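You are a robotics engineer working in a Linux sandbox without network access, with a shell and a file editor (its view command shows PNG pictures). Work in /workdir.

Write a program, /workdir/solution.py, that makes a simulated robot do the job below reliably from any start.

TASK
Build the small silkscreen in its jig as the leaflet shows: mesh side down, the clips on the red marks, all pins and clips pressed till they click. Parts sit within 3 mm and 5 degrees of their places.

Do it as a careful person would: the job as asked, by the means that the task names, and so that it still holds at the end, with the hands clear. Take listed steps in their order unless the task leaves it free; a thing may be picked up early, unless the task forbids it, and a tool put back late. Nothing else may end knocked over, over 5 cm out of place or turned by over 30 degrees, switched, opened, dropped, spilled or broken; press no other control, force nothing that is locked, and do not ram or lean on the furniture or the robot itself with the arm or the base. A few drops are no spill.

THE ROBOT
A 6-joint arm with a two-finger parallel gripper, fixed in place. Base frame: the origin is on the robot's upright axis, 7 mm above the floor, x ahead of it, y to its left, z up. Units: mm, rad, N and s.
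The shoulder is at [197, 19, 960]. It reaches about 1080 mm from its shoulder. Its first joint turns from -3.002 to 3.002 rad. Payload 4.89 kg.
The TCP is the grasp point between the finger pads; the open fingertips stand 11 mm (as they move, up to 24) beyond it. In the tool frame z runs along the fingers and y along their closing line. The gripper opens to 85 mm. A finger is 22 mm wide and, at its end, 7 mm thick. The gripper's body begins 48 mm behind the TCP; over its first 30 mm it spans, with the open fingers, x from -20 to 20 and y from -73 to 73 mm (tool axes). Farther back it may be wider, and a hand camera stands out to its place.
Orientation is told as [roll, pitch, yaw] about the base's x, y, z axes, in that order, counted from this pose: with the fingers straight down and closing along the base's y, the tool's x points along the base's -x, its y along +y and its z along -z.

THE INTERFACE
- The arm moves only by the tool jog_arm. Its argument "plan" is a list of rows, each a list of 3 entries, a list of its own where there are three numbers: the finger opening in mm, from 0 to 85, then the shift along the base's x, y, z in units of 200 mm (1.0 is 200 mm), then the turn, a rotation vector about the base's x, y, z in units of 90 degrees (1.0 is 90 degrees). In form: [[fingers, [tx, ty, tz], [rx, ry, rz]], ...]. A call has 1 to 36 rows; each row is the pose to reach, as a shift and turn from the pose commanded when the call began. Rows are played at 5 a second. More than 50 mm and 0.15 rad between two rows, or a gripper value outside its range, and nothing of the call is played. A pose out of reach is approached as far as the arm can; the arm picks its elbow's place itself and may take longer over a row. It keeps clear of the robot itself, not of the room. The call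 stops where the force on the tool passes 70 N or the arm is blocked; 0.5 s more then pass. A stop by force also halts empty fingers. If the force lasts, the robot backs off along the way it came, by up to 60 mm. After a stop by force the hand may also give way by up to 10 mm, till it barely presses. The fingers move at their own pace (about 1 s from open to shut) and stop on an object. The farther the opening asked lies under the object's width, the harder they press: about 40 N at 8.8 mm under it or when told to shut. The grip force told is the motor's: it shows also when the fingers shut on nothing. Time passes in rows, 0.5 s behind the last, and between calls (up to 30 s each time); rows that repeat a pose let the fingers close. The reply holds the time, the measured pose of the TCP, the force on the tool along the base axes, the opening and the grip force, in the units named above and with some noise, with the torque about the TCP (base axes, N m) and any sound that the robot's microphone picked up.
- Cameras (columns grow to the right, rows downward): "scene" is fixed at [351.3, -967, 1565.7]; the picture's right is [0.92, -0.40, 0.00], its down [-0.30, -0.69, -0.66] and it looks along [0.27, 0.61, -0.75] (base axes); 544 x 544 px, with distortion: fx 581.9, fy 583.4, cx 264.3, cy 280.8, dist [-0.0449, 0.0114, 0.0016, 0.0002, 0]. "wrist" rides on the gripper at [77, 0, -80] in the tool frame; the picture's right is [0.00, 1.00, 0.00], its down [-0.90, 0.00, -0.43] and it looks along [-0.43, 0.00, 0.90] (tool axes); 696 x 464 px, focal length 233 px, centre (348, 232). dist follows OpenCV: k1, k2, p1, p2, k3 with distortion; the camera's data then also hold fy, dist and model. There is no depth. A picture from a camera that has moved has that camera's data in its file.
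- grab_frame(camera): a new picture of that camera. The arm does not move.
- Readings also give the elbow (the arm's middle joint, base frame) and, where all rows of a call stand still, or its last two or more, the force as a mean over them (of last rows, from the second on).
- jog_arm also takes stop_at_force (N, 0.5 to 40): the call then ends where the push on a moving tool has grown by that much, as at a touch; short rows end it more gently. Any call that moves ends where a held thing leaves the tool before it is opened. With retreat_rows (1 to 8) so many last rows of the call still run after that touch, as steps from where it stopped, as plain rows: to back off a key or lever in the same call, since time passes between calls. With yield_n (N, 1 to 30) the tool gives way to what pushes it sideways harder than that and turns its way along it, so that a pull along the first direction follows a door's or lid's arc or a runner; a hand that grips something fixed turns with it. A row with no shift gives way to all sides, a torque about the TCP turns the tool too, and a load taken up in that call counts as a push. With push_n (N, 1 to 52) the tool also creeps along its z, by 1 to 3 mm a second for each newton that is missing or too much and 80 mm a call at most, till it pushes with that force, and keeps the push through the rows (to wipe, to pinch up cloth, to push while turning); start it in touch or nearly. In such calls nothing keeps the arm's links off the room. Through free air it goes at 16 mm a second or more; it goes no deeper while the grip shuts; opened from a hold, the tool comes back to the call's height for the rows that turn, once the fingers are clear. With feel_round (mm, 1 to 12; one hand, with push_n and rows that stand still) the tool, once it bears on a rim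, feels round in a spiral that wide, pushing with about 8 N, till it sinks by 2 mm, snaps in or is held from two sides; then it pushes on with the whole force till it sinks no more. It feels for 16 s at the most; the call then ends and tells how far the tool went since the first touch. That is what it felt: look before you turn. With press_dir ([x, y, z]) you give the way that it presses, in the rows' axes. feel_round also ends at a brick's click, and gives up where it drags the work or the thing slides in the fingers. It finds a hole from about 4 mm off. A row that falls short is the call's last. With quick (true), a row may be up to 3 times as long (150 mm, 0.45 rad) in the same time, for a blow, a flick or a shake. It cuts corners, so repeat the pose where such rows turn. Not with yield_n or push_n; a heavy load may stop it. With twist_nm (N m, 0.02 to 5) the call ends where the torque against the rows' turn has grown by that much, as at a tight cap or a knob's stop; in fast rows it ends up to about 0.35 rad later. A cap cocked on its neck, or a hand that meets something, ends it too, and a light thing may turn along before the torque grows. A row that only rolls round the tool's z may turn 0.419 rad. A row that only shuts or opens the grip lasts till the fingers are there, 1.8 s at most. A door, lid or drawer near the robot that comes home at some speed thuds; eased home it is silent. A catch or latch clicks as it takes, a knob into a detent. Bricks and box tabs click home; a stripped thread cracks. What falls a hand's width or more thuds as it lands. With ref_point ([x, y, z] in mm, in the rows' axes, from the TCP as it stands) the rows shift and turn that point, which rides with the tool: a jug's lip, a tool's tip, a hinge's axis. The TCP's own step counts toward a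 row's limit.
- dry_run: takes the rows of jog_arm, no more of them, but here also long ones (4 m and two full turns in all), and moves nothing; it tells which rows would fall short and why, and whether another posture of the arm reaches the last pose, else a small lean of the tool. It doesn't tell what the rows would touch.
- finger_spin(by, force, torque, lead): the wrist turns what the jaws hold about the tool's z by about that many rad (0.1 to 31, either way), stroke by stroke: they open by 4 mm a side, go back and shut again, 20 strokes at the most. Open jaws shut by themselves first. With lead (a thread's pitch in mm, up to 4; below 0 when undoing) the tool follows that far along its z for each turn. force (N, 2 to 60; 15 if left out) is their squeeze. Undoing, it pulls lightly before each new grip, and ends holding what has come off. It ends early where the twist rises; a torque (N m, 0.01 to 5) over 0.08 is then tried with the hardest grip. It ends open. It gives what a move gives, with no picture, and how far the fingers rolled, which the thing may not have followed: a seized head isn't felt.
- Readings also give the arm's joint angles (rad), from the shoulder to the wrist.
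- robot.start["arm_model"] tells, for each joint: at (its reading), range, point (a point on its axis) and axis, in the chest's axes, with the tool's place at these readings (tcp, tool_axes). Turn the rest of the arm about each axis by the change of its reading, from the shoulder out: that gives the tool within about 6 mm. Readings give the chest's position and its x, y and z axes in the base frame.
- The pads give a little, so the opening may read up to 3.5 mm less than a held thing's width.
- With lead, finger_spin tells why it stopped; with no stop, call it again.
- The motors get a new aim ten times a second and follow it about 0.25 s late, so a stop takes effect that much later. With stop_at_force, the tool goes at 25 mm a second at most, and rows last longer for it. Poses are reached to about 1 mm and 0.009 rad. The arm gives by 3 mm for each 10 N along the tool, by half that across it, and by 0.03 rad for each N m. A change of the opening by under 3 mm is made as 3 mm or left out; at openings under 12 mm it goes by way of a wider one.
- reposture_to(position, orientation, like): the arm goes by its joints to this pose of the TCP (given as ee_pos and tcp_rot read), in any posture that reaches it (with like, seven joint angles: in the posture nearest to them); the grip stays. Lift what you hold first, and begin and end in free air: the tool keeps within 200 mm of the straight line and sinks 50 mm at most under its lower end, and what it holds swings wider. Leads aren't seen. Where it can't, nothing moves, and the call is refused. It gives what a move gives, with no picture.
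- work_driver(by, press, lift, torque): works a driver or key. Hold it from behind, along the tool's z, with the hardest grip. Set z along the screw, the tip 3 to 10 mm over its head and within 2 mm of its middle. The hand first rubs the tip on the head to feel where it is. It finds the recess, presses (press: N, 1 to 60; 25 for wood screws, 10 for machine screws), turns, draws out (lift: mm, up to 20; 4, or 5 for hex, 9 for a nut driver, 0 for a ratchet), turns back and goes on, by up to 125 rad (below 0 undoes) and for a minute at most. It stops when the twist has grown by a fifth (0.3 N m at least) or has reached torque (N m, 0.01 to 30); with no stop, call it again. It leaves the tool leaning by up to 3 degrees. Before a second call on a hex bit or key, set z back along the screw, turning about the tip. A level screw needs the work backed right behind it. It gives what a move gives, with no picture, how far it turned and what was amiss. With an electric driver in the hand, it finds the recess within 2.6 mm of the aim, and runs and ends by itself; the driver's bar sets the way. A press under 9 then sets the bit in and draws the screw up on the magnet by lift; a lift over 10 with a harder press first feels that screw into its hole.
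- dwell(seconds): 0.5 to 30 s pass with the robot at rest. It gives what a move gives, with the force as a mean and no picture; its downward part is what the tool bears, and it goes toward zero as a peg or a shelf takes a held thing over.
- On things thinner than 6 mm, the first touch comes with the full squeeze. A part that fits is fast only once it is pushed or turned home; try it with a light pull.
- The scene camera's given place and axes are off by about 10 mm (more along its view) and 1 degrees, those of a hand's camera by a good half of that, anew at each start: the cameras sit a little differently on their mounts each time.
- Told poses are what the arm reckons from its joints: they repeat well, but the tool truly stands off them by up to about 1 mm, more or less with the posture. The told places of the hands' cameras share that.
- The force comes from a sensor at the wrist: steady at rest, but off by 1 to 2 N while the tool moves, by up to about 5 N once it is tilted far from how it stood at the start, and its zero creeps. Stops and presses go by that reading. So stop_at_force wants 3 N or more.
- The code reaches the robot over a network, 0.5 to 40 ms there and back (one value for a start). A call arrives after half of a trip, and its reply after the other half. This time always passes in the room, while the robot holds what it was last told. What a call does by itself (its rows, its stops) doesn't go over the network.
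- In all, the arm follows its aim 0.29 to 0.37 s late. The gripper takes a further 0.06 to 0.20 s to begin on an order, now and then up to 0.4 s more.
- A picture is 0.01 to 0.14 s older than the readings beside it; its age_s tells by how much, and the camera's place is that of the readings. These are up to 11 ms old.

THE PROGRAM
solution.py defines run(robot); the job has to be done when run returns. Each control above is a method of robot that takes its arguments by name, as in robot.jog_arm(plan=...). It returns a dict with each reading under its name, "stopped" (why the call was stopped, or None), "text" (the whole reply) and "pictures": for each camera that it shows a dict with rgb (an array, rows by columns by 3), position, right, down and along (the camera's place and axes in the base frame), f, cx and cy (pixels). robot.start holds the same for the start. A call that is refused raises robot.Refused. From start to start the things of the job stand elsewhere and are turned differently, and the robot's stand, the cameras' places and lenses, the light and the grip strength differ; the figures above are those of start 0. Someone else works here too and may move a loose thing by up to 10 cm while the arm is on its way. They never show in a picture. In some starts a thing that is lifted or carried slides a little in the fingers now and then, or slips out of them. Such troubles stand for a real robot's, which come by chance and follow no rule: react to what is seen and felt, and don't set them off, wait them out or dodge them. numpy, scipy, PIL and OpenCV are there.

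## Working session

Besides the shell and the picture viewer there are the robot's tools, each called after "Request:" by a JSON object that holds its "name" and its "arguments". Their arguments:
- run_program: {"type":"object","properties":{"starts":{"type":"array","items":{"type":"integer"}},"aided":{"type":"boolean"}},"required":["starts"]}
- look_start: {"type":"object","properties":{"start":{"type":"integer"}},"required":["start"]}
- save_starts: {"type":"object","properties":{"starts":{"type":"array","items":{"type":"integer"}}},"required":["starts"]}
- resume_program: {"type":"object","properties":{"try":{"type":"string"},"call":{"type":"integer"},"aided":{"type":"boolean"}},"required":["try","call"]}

Start 0 reads:
t: 0.0
ee_pos: [257.2, -439.1, 1054.6]
tcp_rot: [0.0, 0.0, -0.002]
wrist_force: [0.0, 0.0, 0.0]
moment: [0.0, 0.0, 0.0]
width: 85.3
gripper_force: 0.1
joint angles: [-1.431, -0.047, 0.0, 1.843, 1.798, 1.571, -1.429]
elbow: [63.9, 21.0, 1384.8]
chest position: [0.1, 0.1, 960.0]
chest axes: [[1.0, 0.0, 0.0], [0.0, 1.0, 0.0], [0.0, 0.0, 1.0]]
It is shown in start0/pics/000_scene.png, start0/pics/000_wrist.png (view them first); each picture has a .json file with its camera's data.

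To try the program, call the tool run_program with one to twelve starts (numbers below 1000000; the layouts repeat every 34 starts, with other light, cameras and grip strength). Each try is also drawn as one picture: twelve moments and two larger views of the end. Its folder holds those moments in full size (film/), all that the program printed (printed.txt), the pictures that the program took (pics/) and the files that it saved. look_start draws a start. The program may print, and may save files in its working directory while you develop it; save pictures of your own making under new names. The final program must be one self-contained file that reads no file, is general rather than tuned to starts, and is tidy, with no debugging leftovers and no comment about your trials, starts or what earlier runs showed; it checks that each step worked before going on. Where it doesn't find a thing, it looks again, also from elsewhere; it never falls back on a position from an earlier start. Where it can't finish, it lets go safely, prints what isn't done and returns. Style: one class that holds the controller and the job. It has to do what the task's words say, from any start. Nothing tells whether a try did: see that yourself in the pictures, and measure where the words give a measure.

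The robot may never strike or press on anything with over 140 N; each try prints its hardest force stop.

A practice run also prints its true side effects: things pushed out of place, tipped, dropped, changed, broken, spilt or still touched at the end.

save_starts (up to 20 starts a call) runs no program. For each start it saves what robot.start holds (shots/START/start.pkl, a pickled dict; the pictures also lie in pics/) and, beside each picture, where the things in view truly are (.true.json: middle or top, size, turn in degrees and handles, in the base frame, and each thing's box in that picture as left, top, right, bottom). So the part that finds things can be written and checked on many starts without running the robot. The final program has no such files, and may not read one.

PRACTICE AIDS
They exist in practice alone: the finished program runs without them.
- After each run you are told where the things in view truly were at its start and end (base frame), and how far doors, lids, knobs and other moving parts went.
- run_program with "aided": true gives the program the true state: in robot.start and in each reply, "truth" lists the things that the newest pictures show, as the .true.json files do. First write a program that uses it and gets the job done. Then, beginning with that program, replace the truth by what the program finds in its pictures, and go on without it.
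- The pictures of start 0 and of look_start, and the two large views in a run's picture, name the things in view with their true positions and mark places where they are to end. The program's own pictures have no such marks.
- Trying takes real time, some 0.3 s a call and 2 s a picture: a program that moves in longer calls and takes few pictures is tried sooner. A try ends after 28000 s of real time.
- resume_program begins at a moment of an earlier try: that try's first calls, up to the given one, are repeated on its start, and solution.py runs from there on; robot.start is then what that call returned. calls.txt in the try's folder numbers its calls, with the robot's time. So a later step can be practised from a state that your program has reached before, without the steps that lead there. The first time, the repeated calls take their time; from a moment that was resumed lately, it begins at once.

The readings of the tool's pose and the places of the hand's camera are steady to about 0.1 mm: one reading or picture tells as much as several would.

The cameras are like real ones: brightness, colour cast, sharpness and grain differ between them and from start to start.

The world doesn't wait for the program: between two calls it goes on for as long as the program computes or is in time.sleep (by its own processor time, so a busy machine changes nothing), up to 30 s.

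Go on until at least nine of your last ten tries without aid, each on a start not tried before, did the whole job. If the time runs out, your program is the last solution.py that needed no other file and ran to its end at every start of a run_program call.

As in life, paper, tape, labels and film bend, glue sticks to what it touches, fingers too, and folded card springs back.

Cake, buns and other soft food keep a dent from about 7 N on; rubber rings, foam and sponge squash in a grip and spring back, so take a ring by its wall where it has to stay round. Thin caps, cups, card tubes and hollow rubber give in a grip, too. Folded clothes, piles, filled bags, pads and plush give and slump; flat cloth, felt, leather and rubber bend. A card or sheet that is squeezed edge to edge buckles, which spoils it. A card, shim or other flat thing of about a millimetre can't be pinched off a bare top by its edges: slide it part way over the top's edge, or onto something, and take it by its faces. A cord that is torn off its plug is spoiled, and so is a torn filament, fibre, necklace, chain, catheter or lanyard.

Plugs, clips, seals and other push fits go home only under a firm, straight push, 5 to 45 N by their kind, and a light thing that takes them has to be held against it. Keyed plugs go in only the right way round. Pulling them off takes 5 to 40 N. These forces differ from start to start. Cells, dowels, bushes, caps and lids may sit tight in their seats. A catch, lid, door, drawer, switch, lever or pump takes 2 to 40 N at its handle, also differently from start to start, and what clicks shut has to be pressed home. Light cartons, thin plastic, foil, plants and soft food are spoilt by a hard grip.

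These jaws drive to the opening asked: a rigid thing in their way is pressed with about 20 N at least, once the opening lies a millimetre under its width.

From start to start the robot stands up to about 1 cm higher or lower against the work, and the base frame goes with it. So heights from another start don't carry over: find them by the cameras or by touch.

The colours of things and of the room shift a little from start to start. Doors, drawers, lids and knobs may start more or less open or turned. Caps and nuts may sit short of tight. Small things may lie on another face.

```bash
cd /workdir; ls -laR . | head -50; cat start0/pics/*.json; nproc; free -g; python3 -c "import cv2, scipy, numpy; print(cv2.__version__, scipy.__version__, numpy.__version__)"
```

```text
.:
total 16
drwxr-xr-x  4 agent agent 4096 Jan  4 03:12 .
drwxr-xr-x 22 root  root  4096 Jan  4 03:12 ..
drwxr-xr-x  2 agent agent 4096 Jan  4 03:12 pics
drwxr-xr-x  3 agent agent 4096 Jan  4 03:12 start0

./pics:
total 8
drwxr-xr-x 2 agent agent 4096 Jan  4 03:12 .
drwxr-xr-x 4 agent agent 4096 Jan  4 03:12 ..

./start0:
total 12
drwxr-xr-x 3 agent agent 4096 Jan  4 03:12 .
drwxr-xr-x 4 agent agent 4096 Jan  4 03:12 ..
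drwxr-xr-x 2 agent agent 4096 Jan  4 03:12 pics

./start0/pics:
total 988
drwxr-xr-x 2 agent agent   4096 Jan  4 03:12 .
drwxr-xr-x 3 agent agent   4096 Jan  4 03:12 ..
-rw-r--r-- 1 agent agent    275 Jan  1  1970 000_scene.json
-rw-r--r-- 1 agent agent 493124 Jan  1  1970 000_scene.png
-rw-r--r-- 1 agent agent    194 Jan  1  1970 000_wrist.json
-rw-r--r-- 1 agent agent 498344 Jan  1  1970 000_wrist.png
{"position": [351.3, -967.0, 1565.7], "right": [0.9164, -0.4002, 0.0], "down": [-0.2992, -0.6851, -0.6641], "along": [0.2658, 0.6086, -0.7476], "f": 581.9, "cx": 264.3, "cy": 280.8, "fy": 583.4, "dist": [-0.0449, 0.0114, 0.0016, 0.0002, 0], "model": "radial", "age_s": 0.041}{"position": [181.7, -438.6, 1134.7], "right": [0.0008, 1.0, -0.0012], "down": [0.902, -0.0003, 0.4317], "along": [0.4317, -0.0015, -0.902], "f": 232.7, "cx": 348.0, "cy": 232.0, "age_s": 0.023}2
               total        used        free      shared  buff/cache   available
Mem:               3           0           3           0           0           3
Swap:              0           0           0
4.12.0 1.16.1 2.3.5
```

View /workdir/start0/pics/000_scene.png

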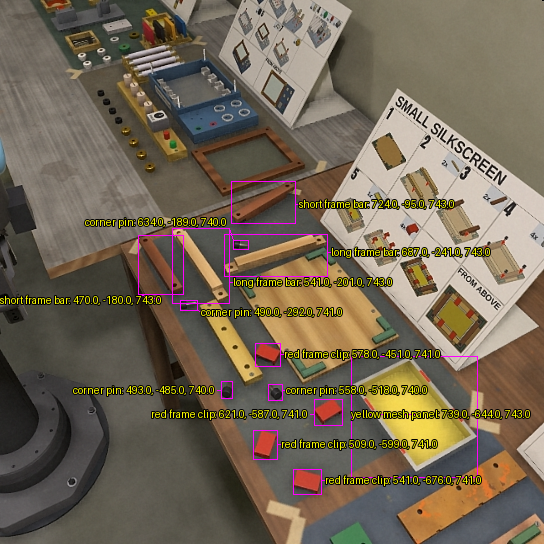

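View /workdir/start0/pics/000_wrist.png

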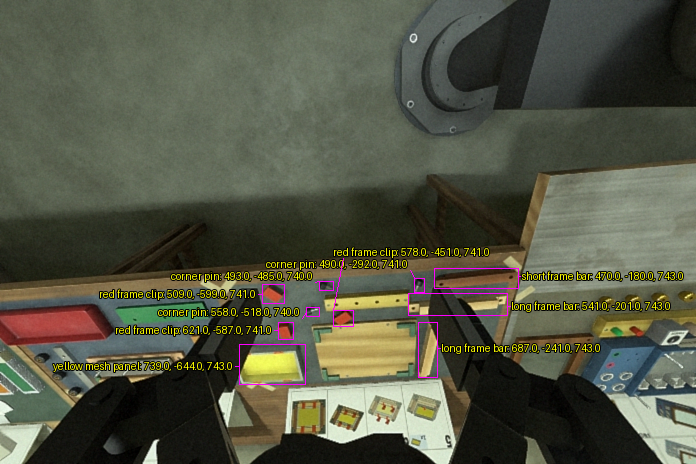

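Request:
{"name": "save_starts", "arguments": {"starts": [0,1,2,3,4,5,6,7,8,9,10,11,12,13,14,15,16,17,18,19]}}

```text
shots/0: start.pkl, pics/000_scene.true.json, pics/000_wrist.true.json
shots/1: start.pkl, pics/000_scene.true.json, pics/000_wrist.true.json
shots/2: start.pkl, pics/000_scene.true.json, pics/000_wrist.true.json
shots/3: start.pkl, pics/000_scene.true.json, pics/000_wrist.true.json
shots/4: start.pkl, pics/000_scene.true.json, pics/000_wrist.true.json
shots/5: start.pkl, pics/000_scene.true.json, pics/000_wrist.true.json
shots/6: start.pkl, pics/000_scene.true.json, pics/000_wrist.true.json
shots/7: start.pkl, pics/000_scene.true.json, pics/000_wrist.true.json
shots/8: start.pkl, pics/000_scene.true.json, pics/000_wrist.true.json
shots/9: start.pkl, pics/000_scene.true.json, pics/000_wrist.true.json
shots/10: start.pkl, pics/000_scene.true.json, pics/000_wrist.true.json
shots/11: start.pkl, pics/000_scene.true.json, pics/000_wrist.true.json
shots/12: start.pkl, pics/000_scene.true.json, pics/000_wrist.true.json
shots/13: start.pkl, pics/000_scene.true.json, pics/000_wrist.true.json
shots/14: start.pkl, pics/000_scene.true.json, pics/000_wrist.true.json
shots/15: start.pkl, pics/000_scene.true.json, pics/000_wrist.true.json
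shots/16: start.pkl, pics/000_scene.true.json, pics/000_wrist.true.json
shots/17: start.pkl, pics/000_scene.true.json, pics/000_wrist.true.json
shots/18: start.pkl, pics/000_scene.true.json, pics/000_wrist.true.json
shots/19: start.pkl, pics/000_scene.true.json, pics/000_wrist.true.json
```

Request:
{"name": "look_start", "arguments": {"start": 1}}

```text
t: 0.0
ee_pos: [399.1, 180.3, 1045.6]
tcp_rot: [0.0, 0.0, 0.0]
wrist_force: [0.0, 0.0, 0.0]
moment: [0.0, 0.0, 0.0]
width: 85.2
gripper_force: 0.1
joint angles: [0.133, -0.297, 0.0, 2.07, 1.773, 1.571, 0.133]
elbow: [-64.0, -9.1, 1365.8]
chest position: [-0.1, 0.0, 960.0]
chest axes: [[1.0, 0.0, 0.0], [0.0, 1.0, 0.0], [0.0, 0.0, 1.0]]
pictures: runs/002_start1/pics/000_scene.png, runs/002_start1/pics/000_wrist.png
```

```bash
cd /workdir; ls shots/0/pics; cat shots/0/pics/000_scene.true.json; echo; cat shots/0/pics/000_wrist.true.json; python3 -c "
import pickle
d=pickle.load(open('shots/0/start.pkl','rb'))
for k,v in d.items():
    if k=='pictures':
        for c,p in v.items(): print(c,{a:(b if a!='rgb' else b.shape) for a,b in p.items()})
    else: print(k,repr(v))
"
```

```text
000_scene.json
000_scene.png
000_scene.true.json
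000_wrist.json
000_wrist.png
000_wrist.true.json
{"time_s": 0.0, "things": [{"name": "long frame bar", "centre": [687.0, -241.0, 743.0], "size": [210.0, 22.0, 20.0], "yaw": -1.0, "tilt": 0, "foot_top_z": [733.0, 753.0], "box": [224, 234, 327, 276]}, {"name": "short frame bar", "centre": [470.0, -180.0, 743.0], "size": [160.0, 22.0, 20.0], "yaw": -83.0, "tilt": 0, "foot_top_z": [733.0, 753.0], "box": [138, 235, 183, 294]}, {"name": "long frame bar", "centre": [541.0, -201.0, 743.0], "size": [210.0, 22.0, 20.0], "yaw": 96.0, "tilt": 0, "foot_top_z": [733.0, 753.0], "box": [172, 228, 229, 303]}, {"name": "short frame bar", "centre": [724.0, -95.0, 743.0], "size": [160.0, 22.0, 20.0], "yaw": -162.0, "tilt": 0, "foot_top_z": [733.0, 753.0], "box": [231, 181, 295, 223]}, {"name": "yellow mesh panel", "centre": [739.0, -644.0, 743.0], "size": [164.0, 114.0, 20.0], "yaw": -86.0, "tilt": 0, "foot_top_z": [733.0, 753.0], "box": [351, 356, 477, 477]}, {"name": "corner pin", "centre": [493.0, -485.0, 740.0], "size": [16.0, 16.0, 29.0], "yaw": 90.0, "tilt": 76, "foot_top_z": [728.0, 752.0], "box": [221, 381, 232, 398]}, {"name": "corner pin", "centre": [490.0, -292.0, 741.0], "size": [16.0, 16.0, 29.0], "yaw": 164.0, "tilt": 91, "foot_top_z": [733.0, 750.0], "box": [180, 300, 197, 310]}, {"name": "corner pin", "centre": [634.0, -189.0, 740.0], "size": [16.0, 16.0, 29.0], "yaw": -22.0, "tilt": 76, "foot_top_z": [729.0, 751.0], "box": [233, 240, 248, 249]}, {"name": "corner pin", "centre": [558.0, -518.0, 740.0], "size": [16.0, 16.0, 29.0], "yaw": 99.0, "tilt": 76, "foot_top_z": [729.0, 751.0], "box": [268, 384, 282, 400]}, {"name": "red frame clip", "centre": [509.0, -599.0, 741.0], "size": [24.0, 36.0, 15.0], "yaw": -42.0, "tilt": 0, "foot_top_z": [733.0, 748.0], "box": [253, 430, 277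, 459]}, {"name": "red frame clip", "centre": [578.0, -451.0, 741.0], "size": [24.0, 36.0, 15.0], "yaw": -140.0, "tilt": 0, "foot_top_z": [733.0, 748.0], "box": [255, 343, 280, 366]}, {"name": "red frame clip", "centre": [541.0, -676.0, 741.0], "size": [24.0, 36.0, 15.0], "yaw": 50.0, "tilt": 0, "foot_top_z": [733.0, 748.0], "box": [293, 469, 321, 494]}, {"name": "red frame clip", "centre": [621.0, -587.0, 741.0], "size": [24.0, 36.0, 15.0], "yaw": -82.0, "tilt": 0, "foot_top_z": [733.0, 748.0], "box": [314, 399, 342, 425]}]}
{"time_s": 0.0, "things": [{"name": "long frame bar", "centre": [687.0, -241.0, 743.0], "size": [210.0, 22.0, 20.0], "yaw": -1.0, "tilt": 0, "foot_top_z": [733.0, 753.0], "box": [418, 322, 437, 377]}, {"name": "short frame bar", "centre": [470.0, -180.0, 743.0], "size": [160.0, 22.0, 20.0], "yaw": -83.0, "tilt": 0, "foot_top_z": [733.0, 753.0], "box": [434, 268, 518, 288]}, {"name": "long frame bar", "centre": [541.0, -201.0, 743.0], "size": [210.0, 22.0, 20.0], "yaw": 96.0, "tilt": 0, "foot_top_z": [733.0, 753.0], "box": [408, 293, 507, 315]}, {"name": "short frame bar", "centre": [724.0, -95.0, 743.0], "size": [160.0, 22.0, 20.0], "yaw": -162.0, "tilt": 0, "foot_top_z": [733.0, 753.0]}, {"name": "yellow mesh panel", "centre": [739.0, -644.0, 743.0], "size": [164.0, 114.0, 20.0], "yaw": -86.0, "tilt": 0, "foot_top_z": [733.0, 753.0], "box": [239, 344, 305, 384]}, {"name": "corner pin", "centre": [493.0, -485.0, 740.0], "size": [16.0, 16.0, 29.0], "yaw": 90.0, "tilt": 76, "foot_top_z": [728.0, 752.0], "box": [319, 281, 333, 290]}, {"name": "corner pin", "centre": [490.0, -292.0, 741.0], "size": [16.0, 16.0, 29.0], "yaw": 164.0, "tilt": 91, "foot_top_z": [733.0, 750.0], "box": [414, 278, 424, 292]}, {"name": "corner pin", "centre": [634.0, -189.0, 740.0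], "size": [16.0, 16.0, 29.0], "yaw": -22.0, "tilt": 76, "foot_top_z": [729.0, 751.0]}, {"name": "corner pin", "centre": [558.0, -518.0, 740.0], "size": [16.0, 16.0, 29.0], "yaw": 99.0, "tilt": 76, "foot_top_z": [729.0, 751.0], "box": [306, 307, 319, 316]}, {"name": "red frame clip", "centre": [509.0, -599.0, 741.0], "size": [24.0, 36.0, 15.0], "yaw": -42.0, "tilt": 0, "foot_top_z": [733.0, 748.0], "box": [262, 284, 284, 303]}, {"name": "red frame clip", "centre": [578.0, -451.0, 741.0], "size": [24.0, 36.0, 15.0], "yaw": -140.0, "tilt": 0, "foot_top_z": [733.0, 748.0], "box": [333, 310, 353, 326]}, {"name": "red frame clip", "centre": [541.0, -676.0, 741.0], "size": [24.0, 36.0, 15.0], "yaw": 50.0, "tilt": 0, "foot_top_z": [733.0, 748.0]}, {"name": "red frame clip", "centre": [621.0, -587.0, 741.0], "size": [24.0, 36.0, 15.0], "yaw": -82.0, "tilt": 0, "foot_top_z": [733.0, 748.0], "box": [278, 322, 293, 339]}]}stopped None
text 't: 0.0\nee_pos: [257.2, -439.1, 1054.6]\ntcp_rot: [0.0, 0.0, -0.002]\nwrist_force: [0.0, 0.0, 0.0]\nmoment: [0.0, 0.0, 0.0]\nwidth: 85.3\ngripper_force: 0.1\njoint angles: [-1.431, -0.047, 0.0, 1.843, 1.798, 1.571, -1.429]\nelbow: [63.9, 21.0, 1384.8]\nchest position: [0.1, 0.1, 960.0]\nchest axes: [[1.0, 0.0, 0.0], [0.0, 1.0, 0.0], [0.0, 0.0, 1.0]]'
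t 0.0
ee_pos [257.2, -439.1, 1054.6]
tcp_rot [0.0, 0.0, -0.002]
wrist_force [0.0, 0.0, 0.0]
moment [0.0, 0.0, 0.0]
width 85.3
gripper_force 0.1
joint angles [-1.431, -0.047, 0.0, 1.843, 1.798, 1.571, -1.429]
elbow [63.9, 21.0, 1384.8]
chest position [0.1, 0.1, 960.0]
chest axes [[1.0, 0.0, 0.0], [0.0, 1.0, 0.0], [0.0, 0.0, 1.0]]
scene {'position': array([ 351.3, -967. , 1565.7]), 'right': array([ 0.9164, -0.4002,  0.    ]), 'down': array([-0.2992, -0.6851, -0.6641]), 'along': array([ 0.2658,  0.6086, -0.7476]), 'f': 581.9, 'cx': 264.3, 'cy': 280.8, 'fy': 583.4, 'dist': array([-0.0449,  0.0114,  0.0016,  0.0002,  0.    ]), 'model': 'radial', 'age_s': 0.041, 'rgb': (544, 544, 3)}
wrist {'position': array([ 181.7, -438.6, 1134.7]), 'right': array([ 8.0e-04,  1.0e+00, -1.2e-03]), 'down': array([ 9.020e-01, -3.000e-04,  4.317e-01]), 'along': array([ 0.4317, -0.0015, -0.902 ]), 'f': 232.7, 'cx': 348.0, 'cy': 232.0, 'age_s': 0.023, 'rgb': (464, 696, 3)}
arm_model {'at': [-1.43082, -0.04712, 0.0, 1.84359, 1.79699, 1.57045, -1.4296], 'range': [[-2.96706, 2.96706], [-1.65806, 1.95477], [0.0, 0.0], [0.03491, 2.86234], [-1.15192, 4.76475], [-2.96706, 2.96706], [-3.05433, 3.05433]], 'point': [[60.0, 0.0, 0.0], [196.7, 19.3, 0.0], [196.7, 19.3, 0.0], [64.1, 20.8, 424.5], [117.4, -357.5, 336.8], [243.2, -339.8, 336.8], [257.2, -438.9, 236.9]], 'axis': [[0.0, 0.0, 1.0], [0.9902, 0.1395, 0.0], [0.0, 0.0, 0.0], [0.9902, 0.1395, 0.0], [-0.9902, -0.1395, 0.0], [-0.1395, 0.9902, -0.0005], [0.0004, -0.0005, -1.0]], 'slides': [False, False, False, False, False, False, False], 'tcp': [257.3, -439.0, 94.8], 'tool_axes': [[-1.0, 0.0012, -0.0004], [0.0012, 1.0, -0.0005], [0.0004, -0.0005, -1.0]]}
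```

View /workdir/runs/002_start1/pics/000_scene.png

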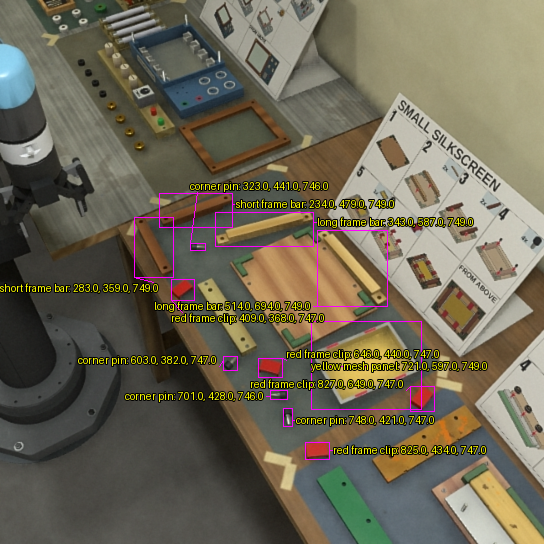

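View /workdir/runs/002_start1/pics/000_wrist.png

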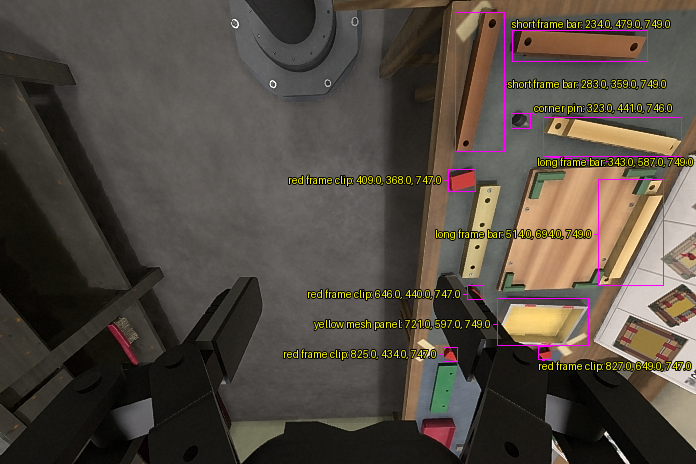

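Request:
{"name": "save_starts", "arguments": {"starts": [20,21,22,23,24,25,26,27,28,29,30,31,32,33]}}

```text
shots/20: start.pkl, pics/000_scene.true.json, pics/000_wrist.true.json
shots/21: start.pkl, pics/000_scene.true.json, pics/000_wrist.true.json
shots/22: start.pkl, pics/000_scene.true.json, pics/000_wrist.true.json
shots/23: start.pkl, pics/000_scene.true.json, pics/000_wrist.true.json
shots/24: start.pkl, pics/000_scene.true.json, pics/000_wrist.true.json
shots/25: start.pkl, pics/000_scene.true.json, pics/000_wrist.true.json
shots/26: start.pkl, pics/000_scene.true.json, pics/000_wrist.true.json
shots/27: start.pkl, pics/000_scene.true.json, pics/000_wrist.true.json
shots/28: start.pkl, pics/000_scene.true.json, pics/000_wrist.true.json
shots/29: start.pkl, pics/000_scene.true.json, pics/000_wrist.true.json
shots/30: start.pkl, pics/000_scene.true.json, pics/000_wrist.true.json
shots/31: start.pkl, pics/000_scene.true.json, pics/000_wrist.true.json
shots/32: start.pkl, pics/000_scene.true.json, pics/000_wrist.true.json
shots/33: start.pkl, pics/000_scene.true.json, pics/000_wrist.true.json
```

```bash
cd /workdir; mkdir -p dev view; cat > dev/mont.py <<'E'
import sys, cv2, numpy as np
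def mont(files, cols, out, scale=1.0, labels=None):
    ims=[cv2.imread(f) if isinstance(f,str) else f for f in files]
    ims=[cv2.resize(i,None,fx=scale,fy=scale,interpolation=cv2.INTER_AREA if scale<1 else cv2.INTER_CUBIC) for i in ims]
    h=max(i.shape[0] for i in ims); w=max(i.shape[1] for i in ims)
    rows=(len(ims)+cols-1)//cols
    M=np.zeros((rows*h,cols*w,3),np.uint8)
    for k,i in enumerate(ims):
        r,c=divmod(k,cols)
        M[r*h:r*h+i.shape[0],c*w:c*w+i.shape[1]]=i
        t=str(labels[k]) if labels is not None else str(k)
        cv2.putText(M,t,(c*w+3,r*h+16),0,0.55,(0,255,255),2)
    cv2.imwrite(out,M)
E
python3 -c "
import sys; sys.path.insert(0,'dev')
from mont import mont
mont([f'shots/{i}/pics/000_scene.png' for i in range(12)],4,'view/a.png',0.9)
"
```

```text
(no output)
```

View /workdir/view/a.png

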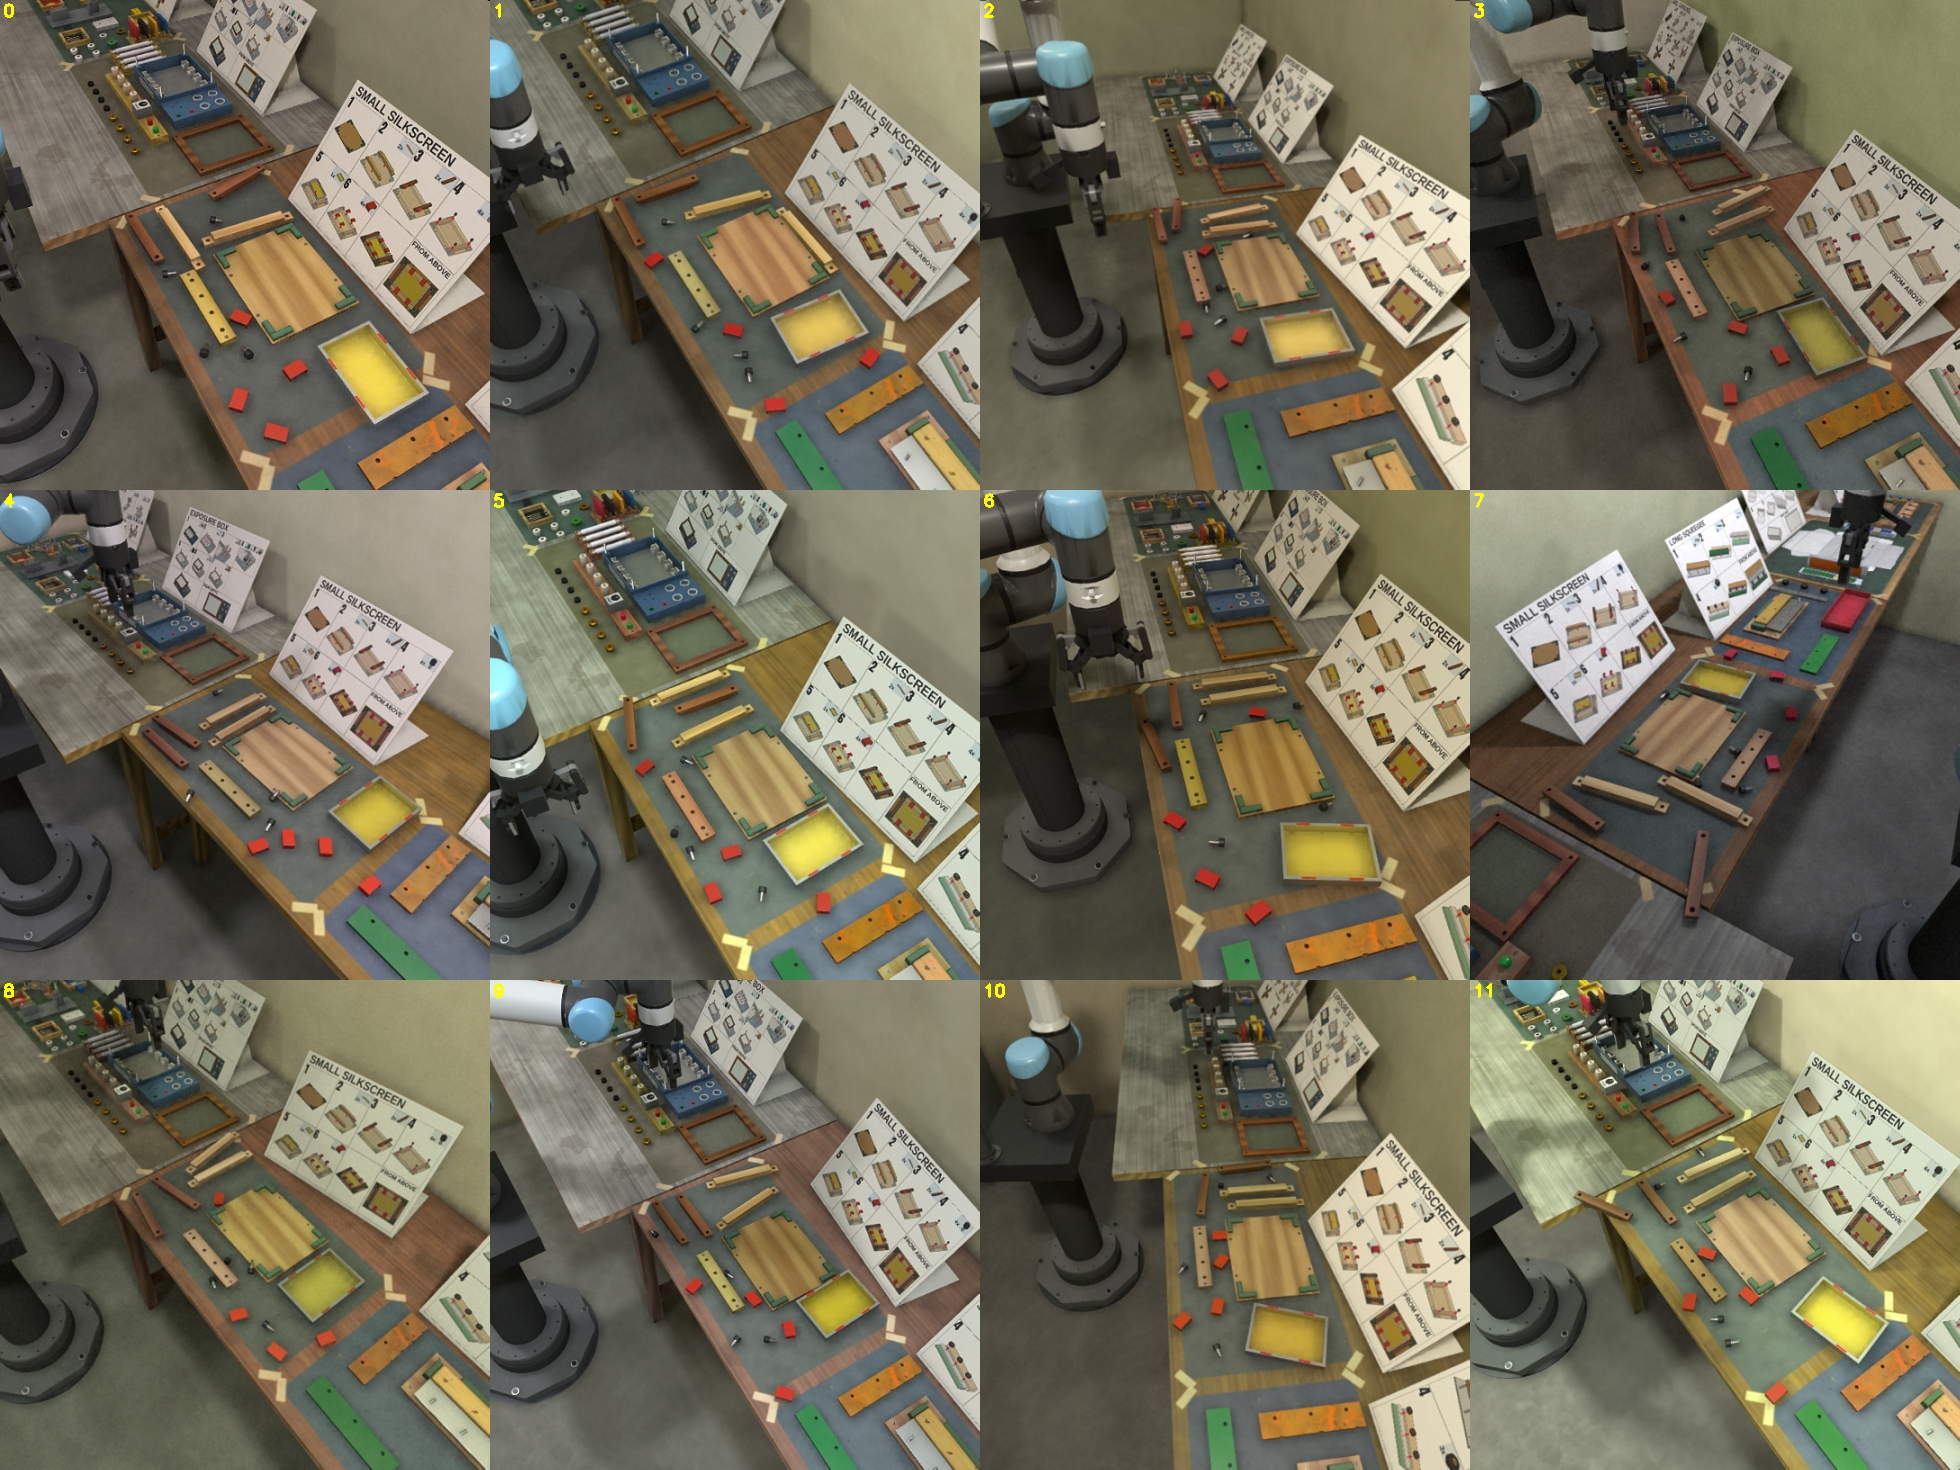

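```bash
cd /workdir; python3 -c "
import sys; sys.path.insert(0,'dev')
from mont import mont
mont([f'shots/{i}/pics/000_scene.png' for i in range(12,24)],4,'view/a.png',0.9,list(range(12,24)))
mont([f'shots/{i}/pics/000_scene.png' for i in range(24,34)],4,'view/b.png',0.9,list(range(24,34)))
import json,pickle,numpy as np
for s in range(34):
    d=pickle.load(open(f'shots/{s}/start.pkl','rb'))
    t=json.load(open(f'shots/{s}/pics/000_scene.true.json'))['things']
    print(s,d['ee_pos'],d['tcp_rot'],d['joint angles'],d['pictures']['scene']['position'],d['pictures']['wrist']['f'],len(t), d['pictures']['wrist']['rgb'].shape, d['pictures']['scene']['rgb'].shape)
    print('    ',[ (x['name'][:5],x['centre'][:2],x['tilt']) for x in t if 'mesh' in x['name']], [ (x['tilt'],x['centre'][2]) for x in t if 'pin' in x['name']],[ (x['tilt'],x['centre'][2]) for x in t if 'clip' in x['name']],[ (x['tilt'],x['centre'][2]) for x in t if 'bar' in x['name']])
"
```

```text
0 [257.2, -439.1, 1054.6] [0.0, 0.0, -0.002] [-1.431, -0.047, 0.0, 1.843, 1.798, 1.571, -1.429] [ 351.3 -967.  1565.7] 232.7 13 (464, 696, 3) (544, 544, 3)
     [('yello', [739.0, -644.0], 0)] [(76, 740.0), (91, 741.0), (76, 740.0), (76, 740.0)] [(0, 741.0), (0, 741.0), (0, 741.0), (0, 741.0)] [(0, 743.0), (0, 743.0), (0, 743.0), (0, 743.0)]
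1 [399.1, 180.3, 1045.6] [0.0, 0.0, 0.0] [0.133, -0.297, 0.0, 2.07, 1.773, 1.571, 0.133] [1209.4  130.1 1867.6] 232.7 13 (464, 696, 3) (544, 544, 3)
     [('yello', [721.0, 597.0], 0)] [(76, 746.0), (92, 747.0), (76, 746.0), (92, 747.0)] [(0, 747.0), (0, 747.0), (0, 747.0), (0, 747.0)] [(0, 749.0), (0, 749.0), (0, 749.0), (0, 749.0)]
2 [237.9, -573.7, 969.3] [0.002, 0.0, 0.002] [-1.496, 0.3, 0.0, 1.676, 1.974, 1.571, -1.497] [  258.3 -1247.2  1392.4] 232.7 13 (464, 696, 3) (544, 544, 3)
     [('yello', [588.0, -799.0], 0)] [(92, 738.0), (76, 737.0), (76, 737.0), (76, 737.0)] [(0, 738.0), (0, 738.0), (0, 738.0), (0, 738.0)] [(0, 740.0), (0, 740.0), (0, 740.0), (0, 740.0)]
3 [408.6, -207.9, 1030.9] [-0.002, 0.003, -0.005] [-0.871, -0.227, 0.0, 2.058, 1.833, 1.574, -0.867] [  242.9 -1169.3  1471.4] 232.7 16 (464, 696, 3) (544, 544, 3)
     [('yello', [654.0, -779.0], 0)] [(76, 754.0), (92, 755.0), (76, 754.0), (76, 754.0)] [(0, 755.0), (0, 755.0), (0, 755.0), (0, 755.0)] [(0, 757.0), (0, 757.0), (0, 757.0), (0, 757.0)]
4 [452.3, -95.1, 994.6] [-0.002, 0.0, 0.003] [-0.576, -0.202, 0.0, 2.138, 1.937, 1.573, -0.579] [  132.7 -1053.3  1495.9] 232.7 16 (464, 696, 3) (544, 544, 3)
     [('yello', [690.0, -747.0], 0)] [(76, 738.0), (92, 739.0), (110, 743.0), (76, 738.0)] [(0, 739.0), (0, 739.0), (0, 739.0), (0, 739.0)] [(0, 741.0), (0, 741.0), (0, 741.0), (0, 741.0)]
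5 [527.5, 190.8, 1052.1] [0.0, 0.0, 0.0] [0.119, 0.012, 0.0, 1.792, 1.805, 1.571, 0.119] [1116.1  251.8 1882. ] 232.7 13 (464, 696, 3) (544, 544, 3)
     [('yello', [593.0, 648.0], 0)] [(76, 746.0), (76, 746.0), (76, 746.0), (76, 746.0)] [(0, 747.0), (0, 747.0), (0, 747.0), (0, 747.0)] [(0, 749.0), (0, 749.0), (0, 749.0), (0, 749.0)]
6 [436.0, 288.0, 997.1] [0.0, 0.002, 0.002] [0.367, -0.023, 0.0, 1.974, 1.95, 1.571, 0.365] [1100.9  332.1 1498.3] 232.7 13 (464, 696, 3) (544, 544, 3)
     [('yello', [700.0, 611.0], 0)] [(76, 749.0), (92, 750.0), (76, 749.0), (76, 749.0)] [(0, 750.0), (0, 750.0), (0, 750.0), (0, 750.0)] [(0, 752.0), (0, 752.0), (0, 752.0), (0, 752.0)]
7 [505.1, -240.6, 1046.6] [-0.002, 0.0, 0.002] [-0.763, 0.019, 0.0, 1.799, 1.819, 1.573, -0.764] [ 336.   670.  1443.5] 232.7 15 (464, 696, 3) (544, 544, 3)
     [('yello', [760.0, -148.0], 0)] [(180, 749.0), (92, 742.0), (92, 742.0), (76, 741.0)] [(0, 742.0), (0, 742.0), (0, 742.0), (0, 742.0)] [(0, 744.0), (0, 744.0), (0, 744.0), (0, 744.0)]
8 [618.8, -54.4, 1060.1] [0.0, 0.0, 0.0] [-0.339, 0.143, 0.0, 1.628, 1.773, 1.571, -0.339] [ 258.7 -956.6 1601.2] 232.7 16 (464, 696, 3) (544, 544, 3)
     [('yello', [687.0, -674.0], 0)] [(76, 739.0), (92, 740.0), (105, 743.0), (76, 739.0)] [(0, 740.0), (0, 740.0), (0, 740.0), (0, 740.0)] [(0, 742.0), (0, 742.0), (0, 742.0), (0, 742.0)]
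9 [564.7, -158.9, 1084.2] [0.0, 0.0, 0.0] [-0.56, 0.056, 0.0, 1.663, 1.719, 1.571, -0.56] [  115.2 -1115.1  1894.4] 232.7 16 (464, 696, 3) (544, 544, 3)
     [('yello', [691.0, -738.0], 0)] [(76, 747.0), (92, 748.0), (91, 748.0), (76, 747.0)] [(0, 748.0), (0, 748.0), (0, 748.0), (0, 748.0)] [(0, 750.0), (0, 750.0), (0, 750.0), (0, 750.0)]
10 [560.6, -4.9, 1035.1] [0.0, 0.0, -0.002] [-0.281, 0.012, 0.0, 1.836, 1.85, 1.571, -0.279] [  551.4 -1086.1  1561. ] 232.7 16 (464, 696, 3) (544, 544, 3)
     [('yello', [717.0, -714.0], 0)] [(76, 741.0), (91, 742.0), (76, 741.0), (76, 741.0)] [(0, 741.0), (0, 741.0), (0, 741.0), (0, 741.0)] [(0, 744.0), (0, 744.0), (0, 744.0), (0, 744.0)]
11 [515.5, -264.9, 1037.1] [0.0, 0.0, 0.002] [-0.784, 0.075, 0.0, 1.766, 1.841, 1.571, -0.785] [   53.8 -1058.9  1651.8] 232.7 16 (464, 696, 3) (544, 544, 3)
     [('yello', [515.0, -926.0], 0)] [(76, 742.0), (92, 743.0), (76, 742.0), (76, 742.0)] [(0, 742.0), (0, 742.0), (0, 742.0), (0, 742.0)] [(0, 745.0), (0, 745.0), (0, 745.0), (0, 745.0)]
12 [483.2, 293.7, 997.6] [0.0, 0.0, 0.0] [0.344, 0.079, 0.0, 1.869, 1.946, 1.571, 0.344] [1243.3   99.6 1405.1] 232.7 13 (464, 696, 3) (544, 544, 3)
     [('yello', [827.0, 605.0], 0)] [(76, 739.0), (91, 740.0), (76, 739.0), (76, 739.0)] [(0, 740.0), (0, 740.0), (0, 740.0), (0, 740.0)] [(0, 742.0), (0, 742.0), (0, 742.0), (0, 742.0)]
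13 [157.6, 405.0, 996.9] [0.0, 0.0, 0.0] [1.007, -0.169, 0.0, 2.107, 1.937, 1.571, 1.007] [1002.1  119.4 1510.9] 232.7 16 (464, 696, 3) (544, 544, 3)
     [('yello', [716.0, 532.0], 0)] [(76, 752.0), (92, 754.0), (76, 752.0), (76, 752.0)] [(0, 753.0), (0, 753.0), (0, 753.0), (0, 753.0)] [(0, 755.0), (0, 755.0), (0, 755.0), (0, 755.0)]
14 [183.6, -428.2, 990.7] [-0.003, 0.0, -0.002] [-1.595, -0.087, 0.0, 2.054, 1.969, 1.569, -1.593] [  220.9 -1088.   1615.9] 232.7 13 (464, 696, 3) (544, 544, 3)
     [('yello', [571.0, -889.0], 0)] [(76, 752.0), (76, 752.0), (76, 752.0), (76, 752.0)] [(0, 753.0), (0, 753.0), (0, 753.0), (0, 753.0)] [(0, 755.0), (0, 755.0), (0, 755.0), (0, 755.0)]
15 [277.5, -571.4, 997.5] [0.0, 0.0, 0.002] [-1.428, 0.3, 0.0, 1.6, 1.899, 1.571, -1.429] [  297.7 -1221.6  1851. ] 232.7 13 (464, 696, 3) (544, 544, 3)
     [('yello', [583.0, -715.0], 0)] [(76, 752.0), (104, 756.0), (90, 754.0), (76, 752.0)] [(0, 753.0), (0, 753.0), (0, 753.0), (0, 753.0)] [(0, 756.0), (0, 756.0), (0, 756.0), (0, 756.0)]
16 [318.0, -476.8, 1056.7] [0.0, 0.0, -0.004] [-1.325, 0.099, 0.0, 1.688, 1.787, 1.571, -1.321] [  141.2 -1101.   1445. ] 232.7 13 (464, 696, 3) (544, 544, 3)
     [('yello', [549.0, -761.0], 0)] [(76, 750.0), (92, 751.0), (76, 750.0), (76, 750.0)] [(0, 751.0), (0, 751.0), (0, 751.0), (0, 751.0)] [(0, 753.0), (0, 753.0), (0, 753.0), (0, 753.0)]
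17 [640.9, -36.2, 1033.0] [-0.001, -0.002, 0.0] [-0.295, 0.206, 0.0, 1.625, 1.834, 1.571, -0.295] [  -32.9 -1238.9  1782.3] 232.7 16 (464, 696, 3) (544, 544, 3)
     [('yello', [715.0, -766.0], 0)] [(76, 739.0), (91, 740.0), (76, 739.0), (76, 739.0)] [(0, 740.0), (0, 740.0), (0, 740.0), (0, 740.0)] [(0, 742.0), (0, 742.0), (0, 742.0), (0, 742.0)]
18 [40.3, -594.0, 990.6] [-0.002, 0.0, -0.002] [-1.831, 0.265, 0.0, 1.663, 1.93, 1.571, -1.829] [  339.3 -1062.3  1687.4] 232.7 13 (464, 696, 3) (544, 544, 3)
     [('yello', [641.0, -797.0], 0)] [(76, 746.0), (92, 747.0), (106, 750.0), (76, 746.0)] [(0, 747.0), (0, 747.0), (0, 747.0), (0, 747.0)] [(0, 749.0), (0, 749.0), (0, 749.0), (0, 749.0)]
19 [-4.7, -460.7, 1015.4] [0.0, 0.0, 0.0] [-2.002, -0.059, 0.0, 1.96, 1.899, 1.571, -2.002] [   50.4 -1294.9  1392.5] 232.7 13 (464, 696, 3) (544, 544, 3)
     [('yello', [593.0, -862.0], 0)] [(76, 738.0), (92, 739.0), (76, 738.0), (76, 738.0)] [(0, 738.0), (0, 738.0), (0, 738.0), (0, 738.0)] [(0, 741.0), (0, 741.0), (0, 741.0), (0, 741.0)]
20 [320.0, -344.4, 1039.9] [-0.002, 0.0, 0.0] [-1.239, -0.164, 0.0, 1.986, 1.822, 1.573, -1.241] [  246.5 -1026.9  1569.2] 232.7 13 (464, 696, 3) (544, 544, 3)
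     [('yello', [640.0, -732.0], 0)] [(91, 743.0), (104, 746.0), (76, 742.0), (76, 742.0)] [(0, 742.0), (0, 742.0), (0, 742.0), (0, 742.0)] [(0, 745.0), (0, 745.0), (0, 745.0), (0, 745.0)]
21 [633.4, 28.5, 1078.2] [0.0, 0.0, 0.0] [-0.187, 0.168, 0.0, 1.553, 1.721, 1.571, -0.187] [  113.9 -1353.3  1652.9] 232.7 16 (464, 696, 3) (544, 544, 3)
     [('yello', [667.0, -726.0], 0)] [(76, 752.0), (92, 753.0), (76, 752.0), (76, 752.0)] [(0, 752.0), (0, 752.0), (0, 752.0), (0, 752.0)] [(0, 755.0), (0, 755.0), (0, 755.0), (0, 755.0)]
22 [566.6, -237.9, 1000.2] [-0.002, 0.0, 0.002] [-0.681, 0.178, 0.0, 1.747, 1.927, 1.573, -0.681] [-135.2 -507.2 1515.3] 232.7 14 (464, 696, 3) (544, 544, 3)
     [('yello', [454.0, -666.0], 0)] [(76, 741.0), (92, 742.0), (76, 741.0), (91, 742.0)] [(0, 742.0), (0, 742.0), (0, 742.0), (0, 742.0)] [(0, 744.0), (0, 744.0), (0, 744.0), (0, 744.0)]
23 [602.0, 174.8, 1082.8] [0.0, 0.0, 0.0] [0.075, 0.154, 0.0, 1.559, 1.712, 1.571, 0.075] [-220.3  215.5 1359.3] 232.7 13 (464, 696, 3) (544, 544, 3)
     [('yello', [650.0, 605.0], 0)] [(76, 744.0), (92, 745.0), (76, 744.0), (76, 744.0)] [(0, 745.0), (0, 745.0), (0, 745.0), (0, 745.0)] [(0, 747.0), (0, 747.0), (0, 747.0), (0, 747.0)]
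24 [331.8, 438.3, 996.1] [0.0, 0.0, 0.002] [0.752, 0.08, 0.0, 1.871, 1.951, 1.571, 0.75] [1049.7  207.2 1379.2] 232.7 13 (464, 696, 3) (544, 544, 3)
     [('yello', [598.0, 636.0], 0)] [(76, 755.0), (92, 756.0), (76, 755.0), (76, 755.0)] [(0, 756.0), (0, 756.0), (0, 756.0), (0, 756.0)] [(0, 758.0), (0, 758.0), (0, 758.0), (0, 758.0)]
25 [329.7, -342.9, 1072.5] [0.0, 0.0, 0.0] [-1.216, -0.169, 0.0, 1.904, 1.735, 1.571, -1.216] [  110.1 -1038.7  1888. ] 232.7 13 (464, 696, 3) (544, 544, 3)
     [('yello', [633.0, -594.0], 0)] [(76, 744.0), (92, 745.0), (76, 744.0), (76, 744.0)] [(0, 744.0), (0, 744.0), (0, 744.0), (0, 744.0)] [(0, 747.0), (0, 747.0), (0, 747.0), (0, 747.0)]
26 [575.4, 73.3, 1083.0] [0.002, 0.0, 0.002] [-0.12, 0.037, 0.0, 1.686, 1.723, 1.569, -0.122] [  414.7 -1026.1  1604.6] 232.7 16 (464, 696, 3) (544, 544, 3)
     [('yello', [811.0, -663.0], 0)] [(76, 742.0), (92, 743.0), (76, 742.0), (76, 742.0)] [(0, 743.0), (0, 743.0), (0, 743.0), (0, 743.0)] [(0, 745.0), (0, 745.0), (0, 745.0), (0, 745.0)]
27 [509.8, -39.8, 1021.6] [0.002, 0.0, -0.001] [-0.391, -0.099, 0.0, 1.979, 1.88, 1.569, -0.387] [ 286.5 -900.  1578. ] 232.7 16 (464, 696, 3) (544, 544, 3)
     [('yello', [714.0, -660.0], 0)] [(76, 747.0), (108, 752.0), (91, 749.0), (76, 747.0)] [(0, 748.0), (0, 748.0), (0, 748.0), (0, 748.0)] [(0, 751.0), (0, 751.0), (0, 751.0), (0, 751.0)]
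28 [3.7, -552.0, 1065.0] [0.0, 0.0, 0.0] [-1.916, 0.126, 0.0, 1.635, 1.763, 1.571, -1.916] [  403.1 -1240.9  1503.5] 232.7 13 (464, 696, 3) (544, 544, 3)
     [('yello', [667.0, -756.0], 0)] [(76, 742.0), (92, 743.0), (76, 742.0), (76, 742.0)] [(0, 743.0), (0, 743.0), (0, 743.0), (0, 743.0)] [(0, 745.0), (0, 745.0), (0, 745.0), (0, 745.0)]
29 [516.5, -210.4, 1043.5] [-0.002, 0.0, 0.0] [-0.702, 0.012, 0.0, 1.815, 1.827, 1.571, -0.702] [  210.1 -1152.8  1395. ] 232.7 16 (464, 696, 3) (544, 544, 3)
     [('yello', [803.0, -717.0], 0)] [(76, 748.0), (92, 749.0), (76, 748.0), (76, 748.0)] [(0, 748.0), (0, 748.0), (0, 748.0), (0, 748.0)] [(0, 751.0), (0, 751.0), (0, 751.0), (0, 751.0)]
30 [331.4, -280.5, 990.2] [0.0, 0.0, 0.0] [-1.152, -0.236, 0.0, 2.175, 1.937, 1.571, -1.152] [-171.5 -919.8 1357.1] 232.7 14 (464, 696, 3) (544, 544, 3)
     [('yello', [671.0, -723.0], 0)] [(76, 747.0), (92, 748.0), (76, 747.0), (76, 747.0)] [(0, 747.0), (0, 747.0), (0, 747.0), (0, 747.0)] [(0, 750.0), (0, 750.0), (0, 750.0), (0, 750.0)]
31 [317.9, 490.8, 1088.3] [-0.002, -0.002, 0.004] [0.845, 0.117, 0.0, 1.587, 1.703, 1.573, 0.841] [-395.7  373.4 1421.2] 232.7 13 (464, 696, 3) (544, 544, 3)
     [('yello', [619.0, 757.0], 0)] [(76, 752.0), (92, 753.0), (92, 753.0), (76, 752.0)] [(0, 753.0), (0, 753.0), (0, 753.0), (0, 753.0)] [(0, 755.0), (0, 755.0), (0, 755.0), (0, 755.0)]
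32 [36.0, -479.4, 1086.8] [0.0, 0.0, 0.0] [-1.904, -0.065, 0.0, 1.777, 1.712, 1.571, -1.904] [ -100.2 -1104.   1499.3] 232.7 13 (464, 696, 3) (544, 544, 3)
     [('yello', [613.0, -869.0], 0)] [(76, 753.0), (92, 755.0), (76, 753.0), (76, 753.0)] [(0, 754.0), (0, 754.0), (0, 754.0), (0, 754.0)] [(0, 757.0), (0, 757.0), (0, 757.0), (0, 757.0)]
33 [338.7, -416.8, 1072.4] [0.0, 0.0, 0.0] [-1.251, -0.005, 0.0, 1.758, 1.752, 1.571, -1.253] [   38.6 -1485.   1700.9] 232.7 13 (464, 696, 3) (544, 544, 3)
     [('yello', [566.0, -841.0], 0)] [(76, 739.0), (92, 740.0), (76, 739.0), (76, 739.0)] [(0, 740.0), (0, 740.0), (0, 740.0), (0, 740.0)] [(0, 742.0), (0, 742.0), (0, 742.0), (0, 742.0)]
```

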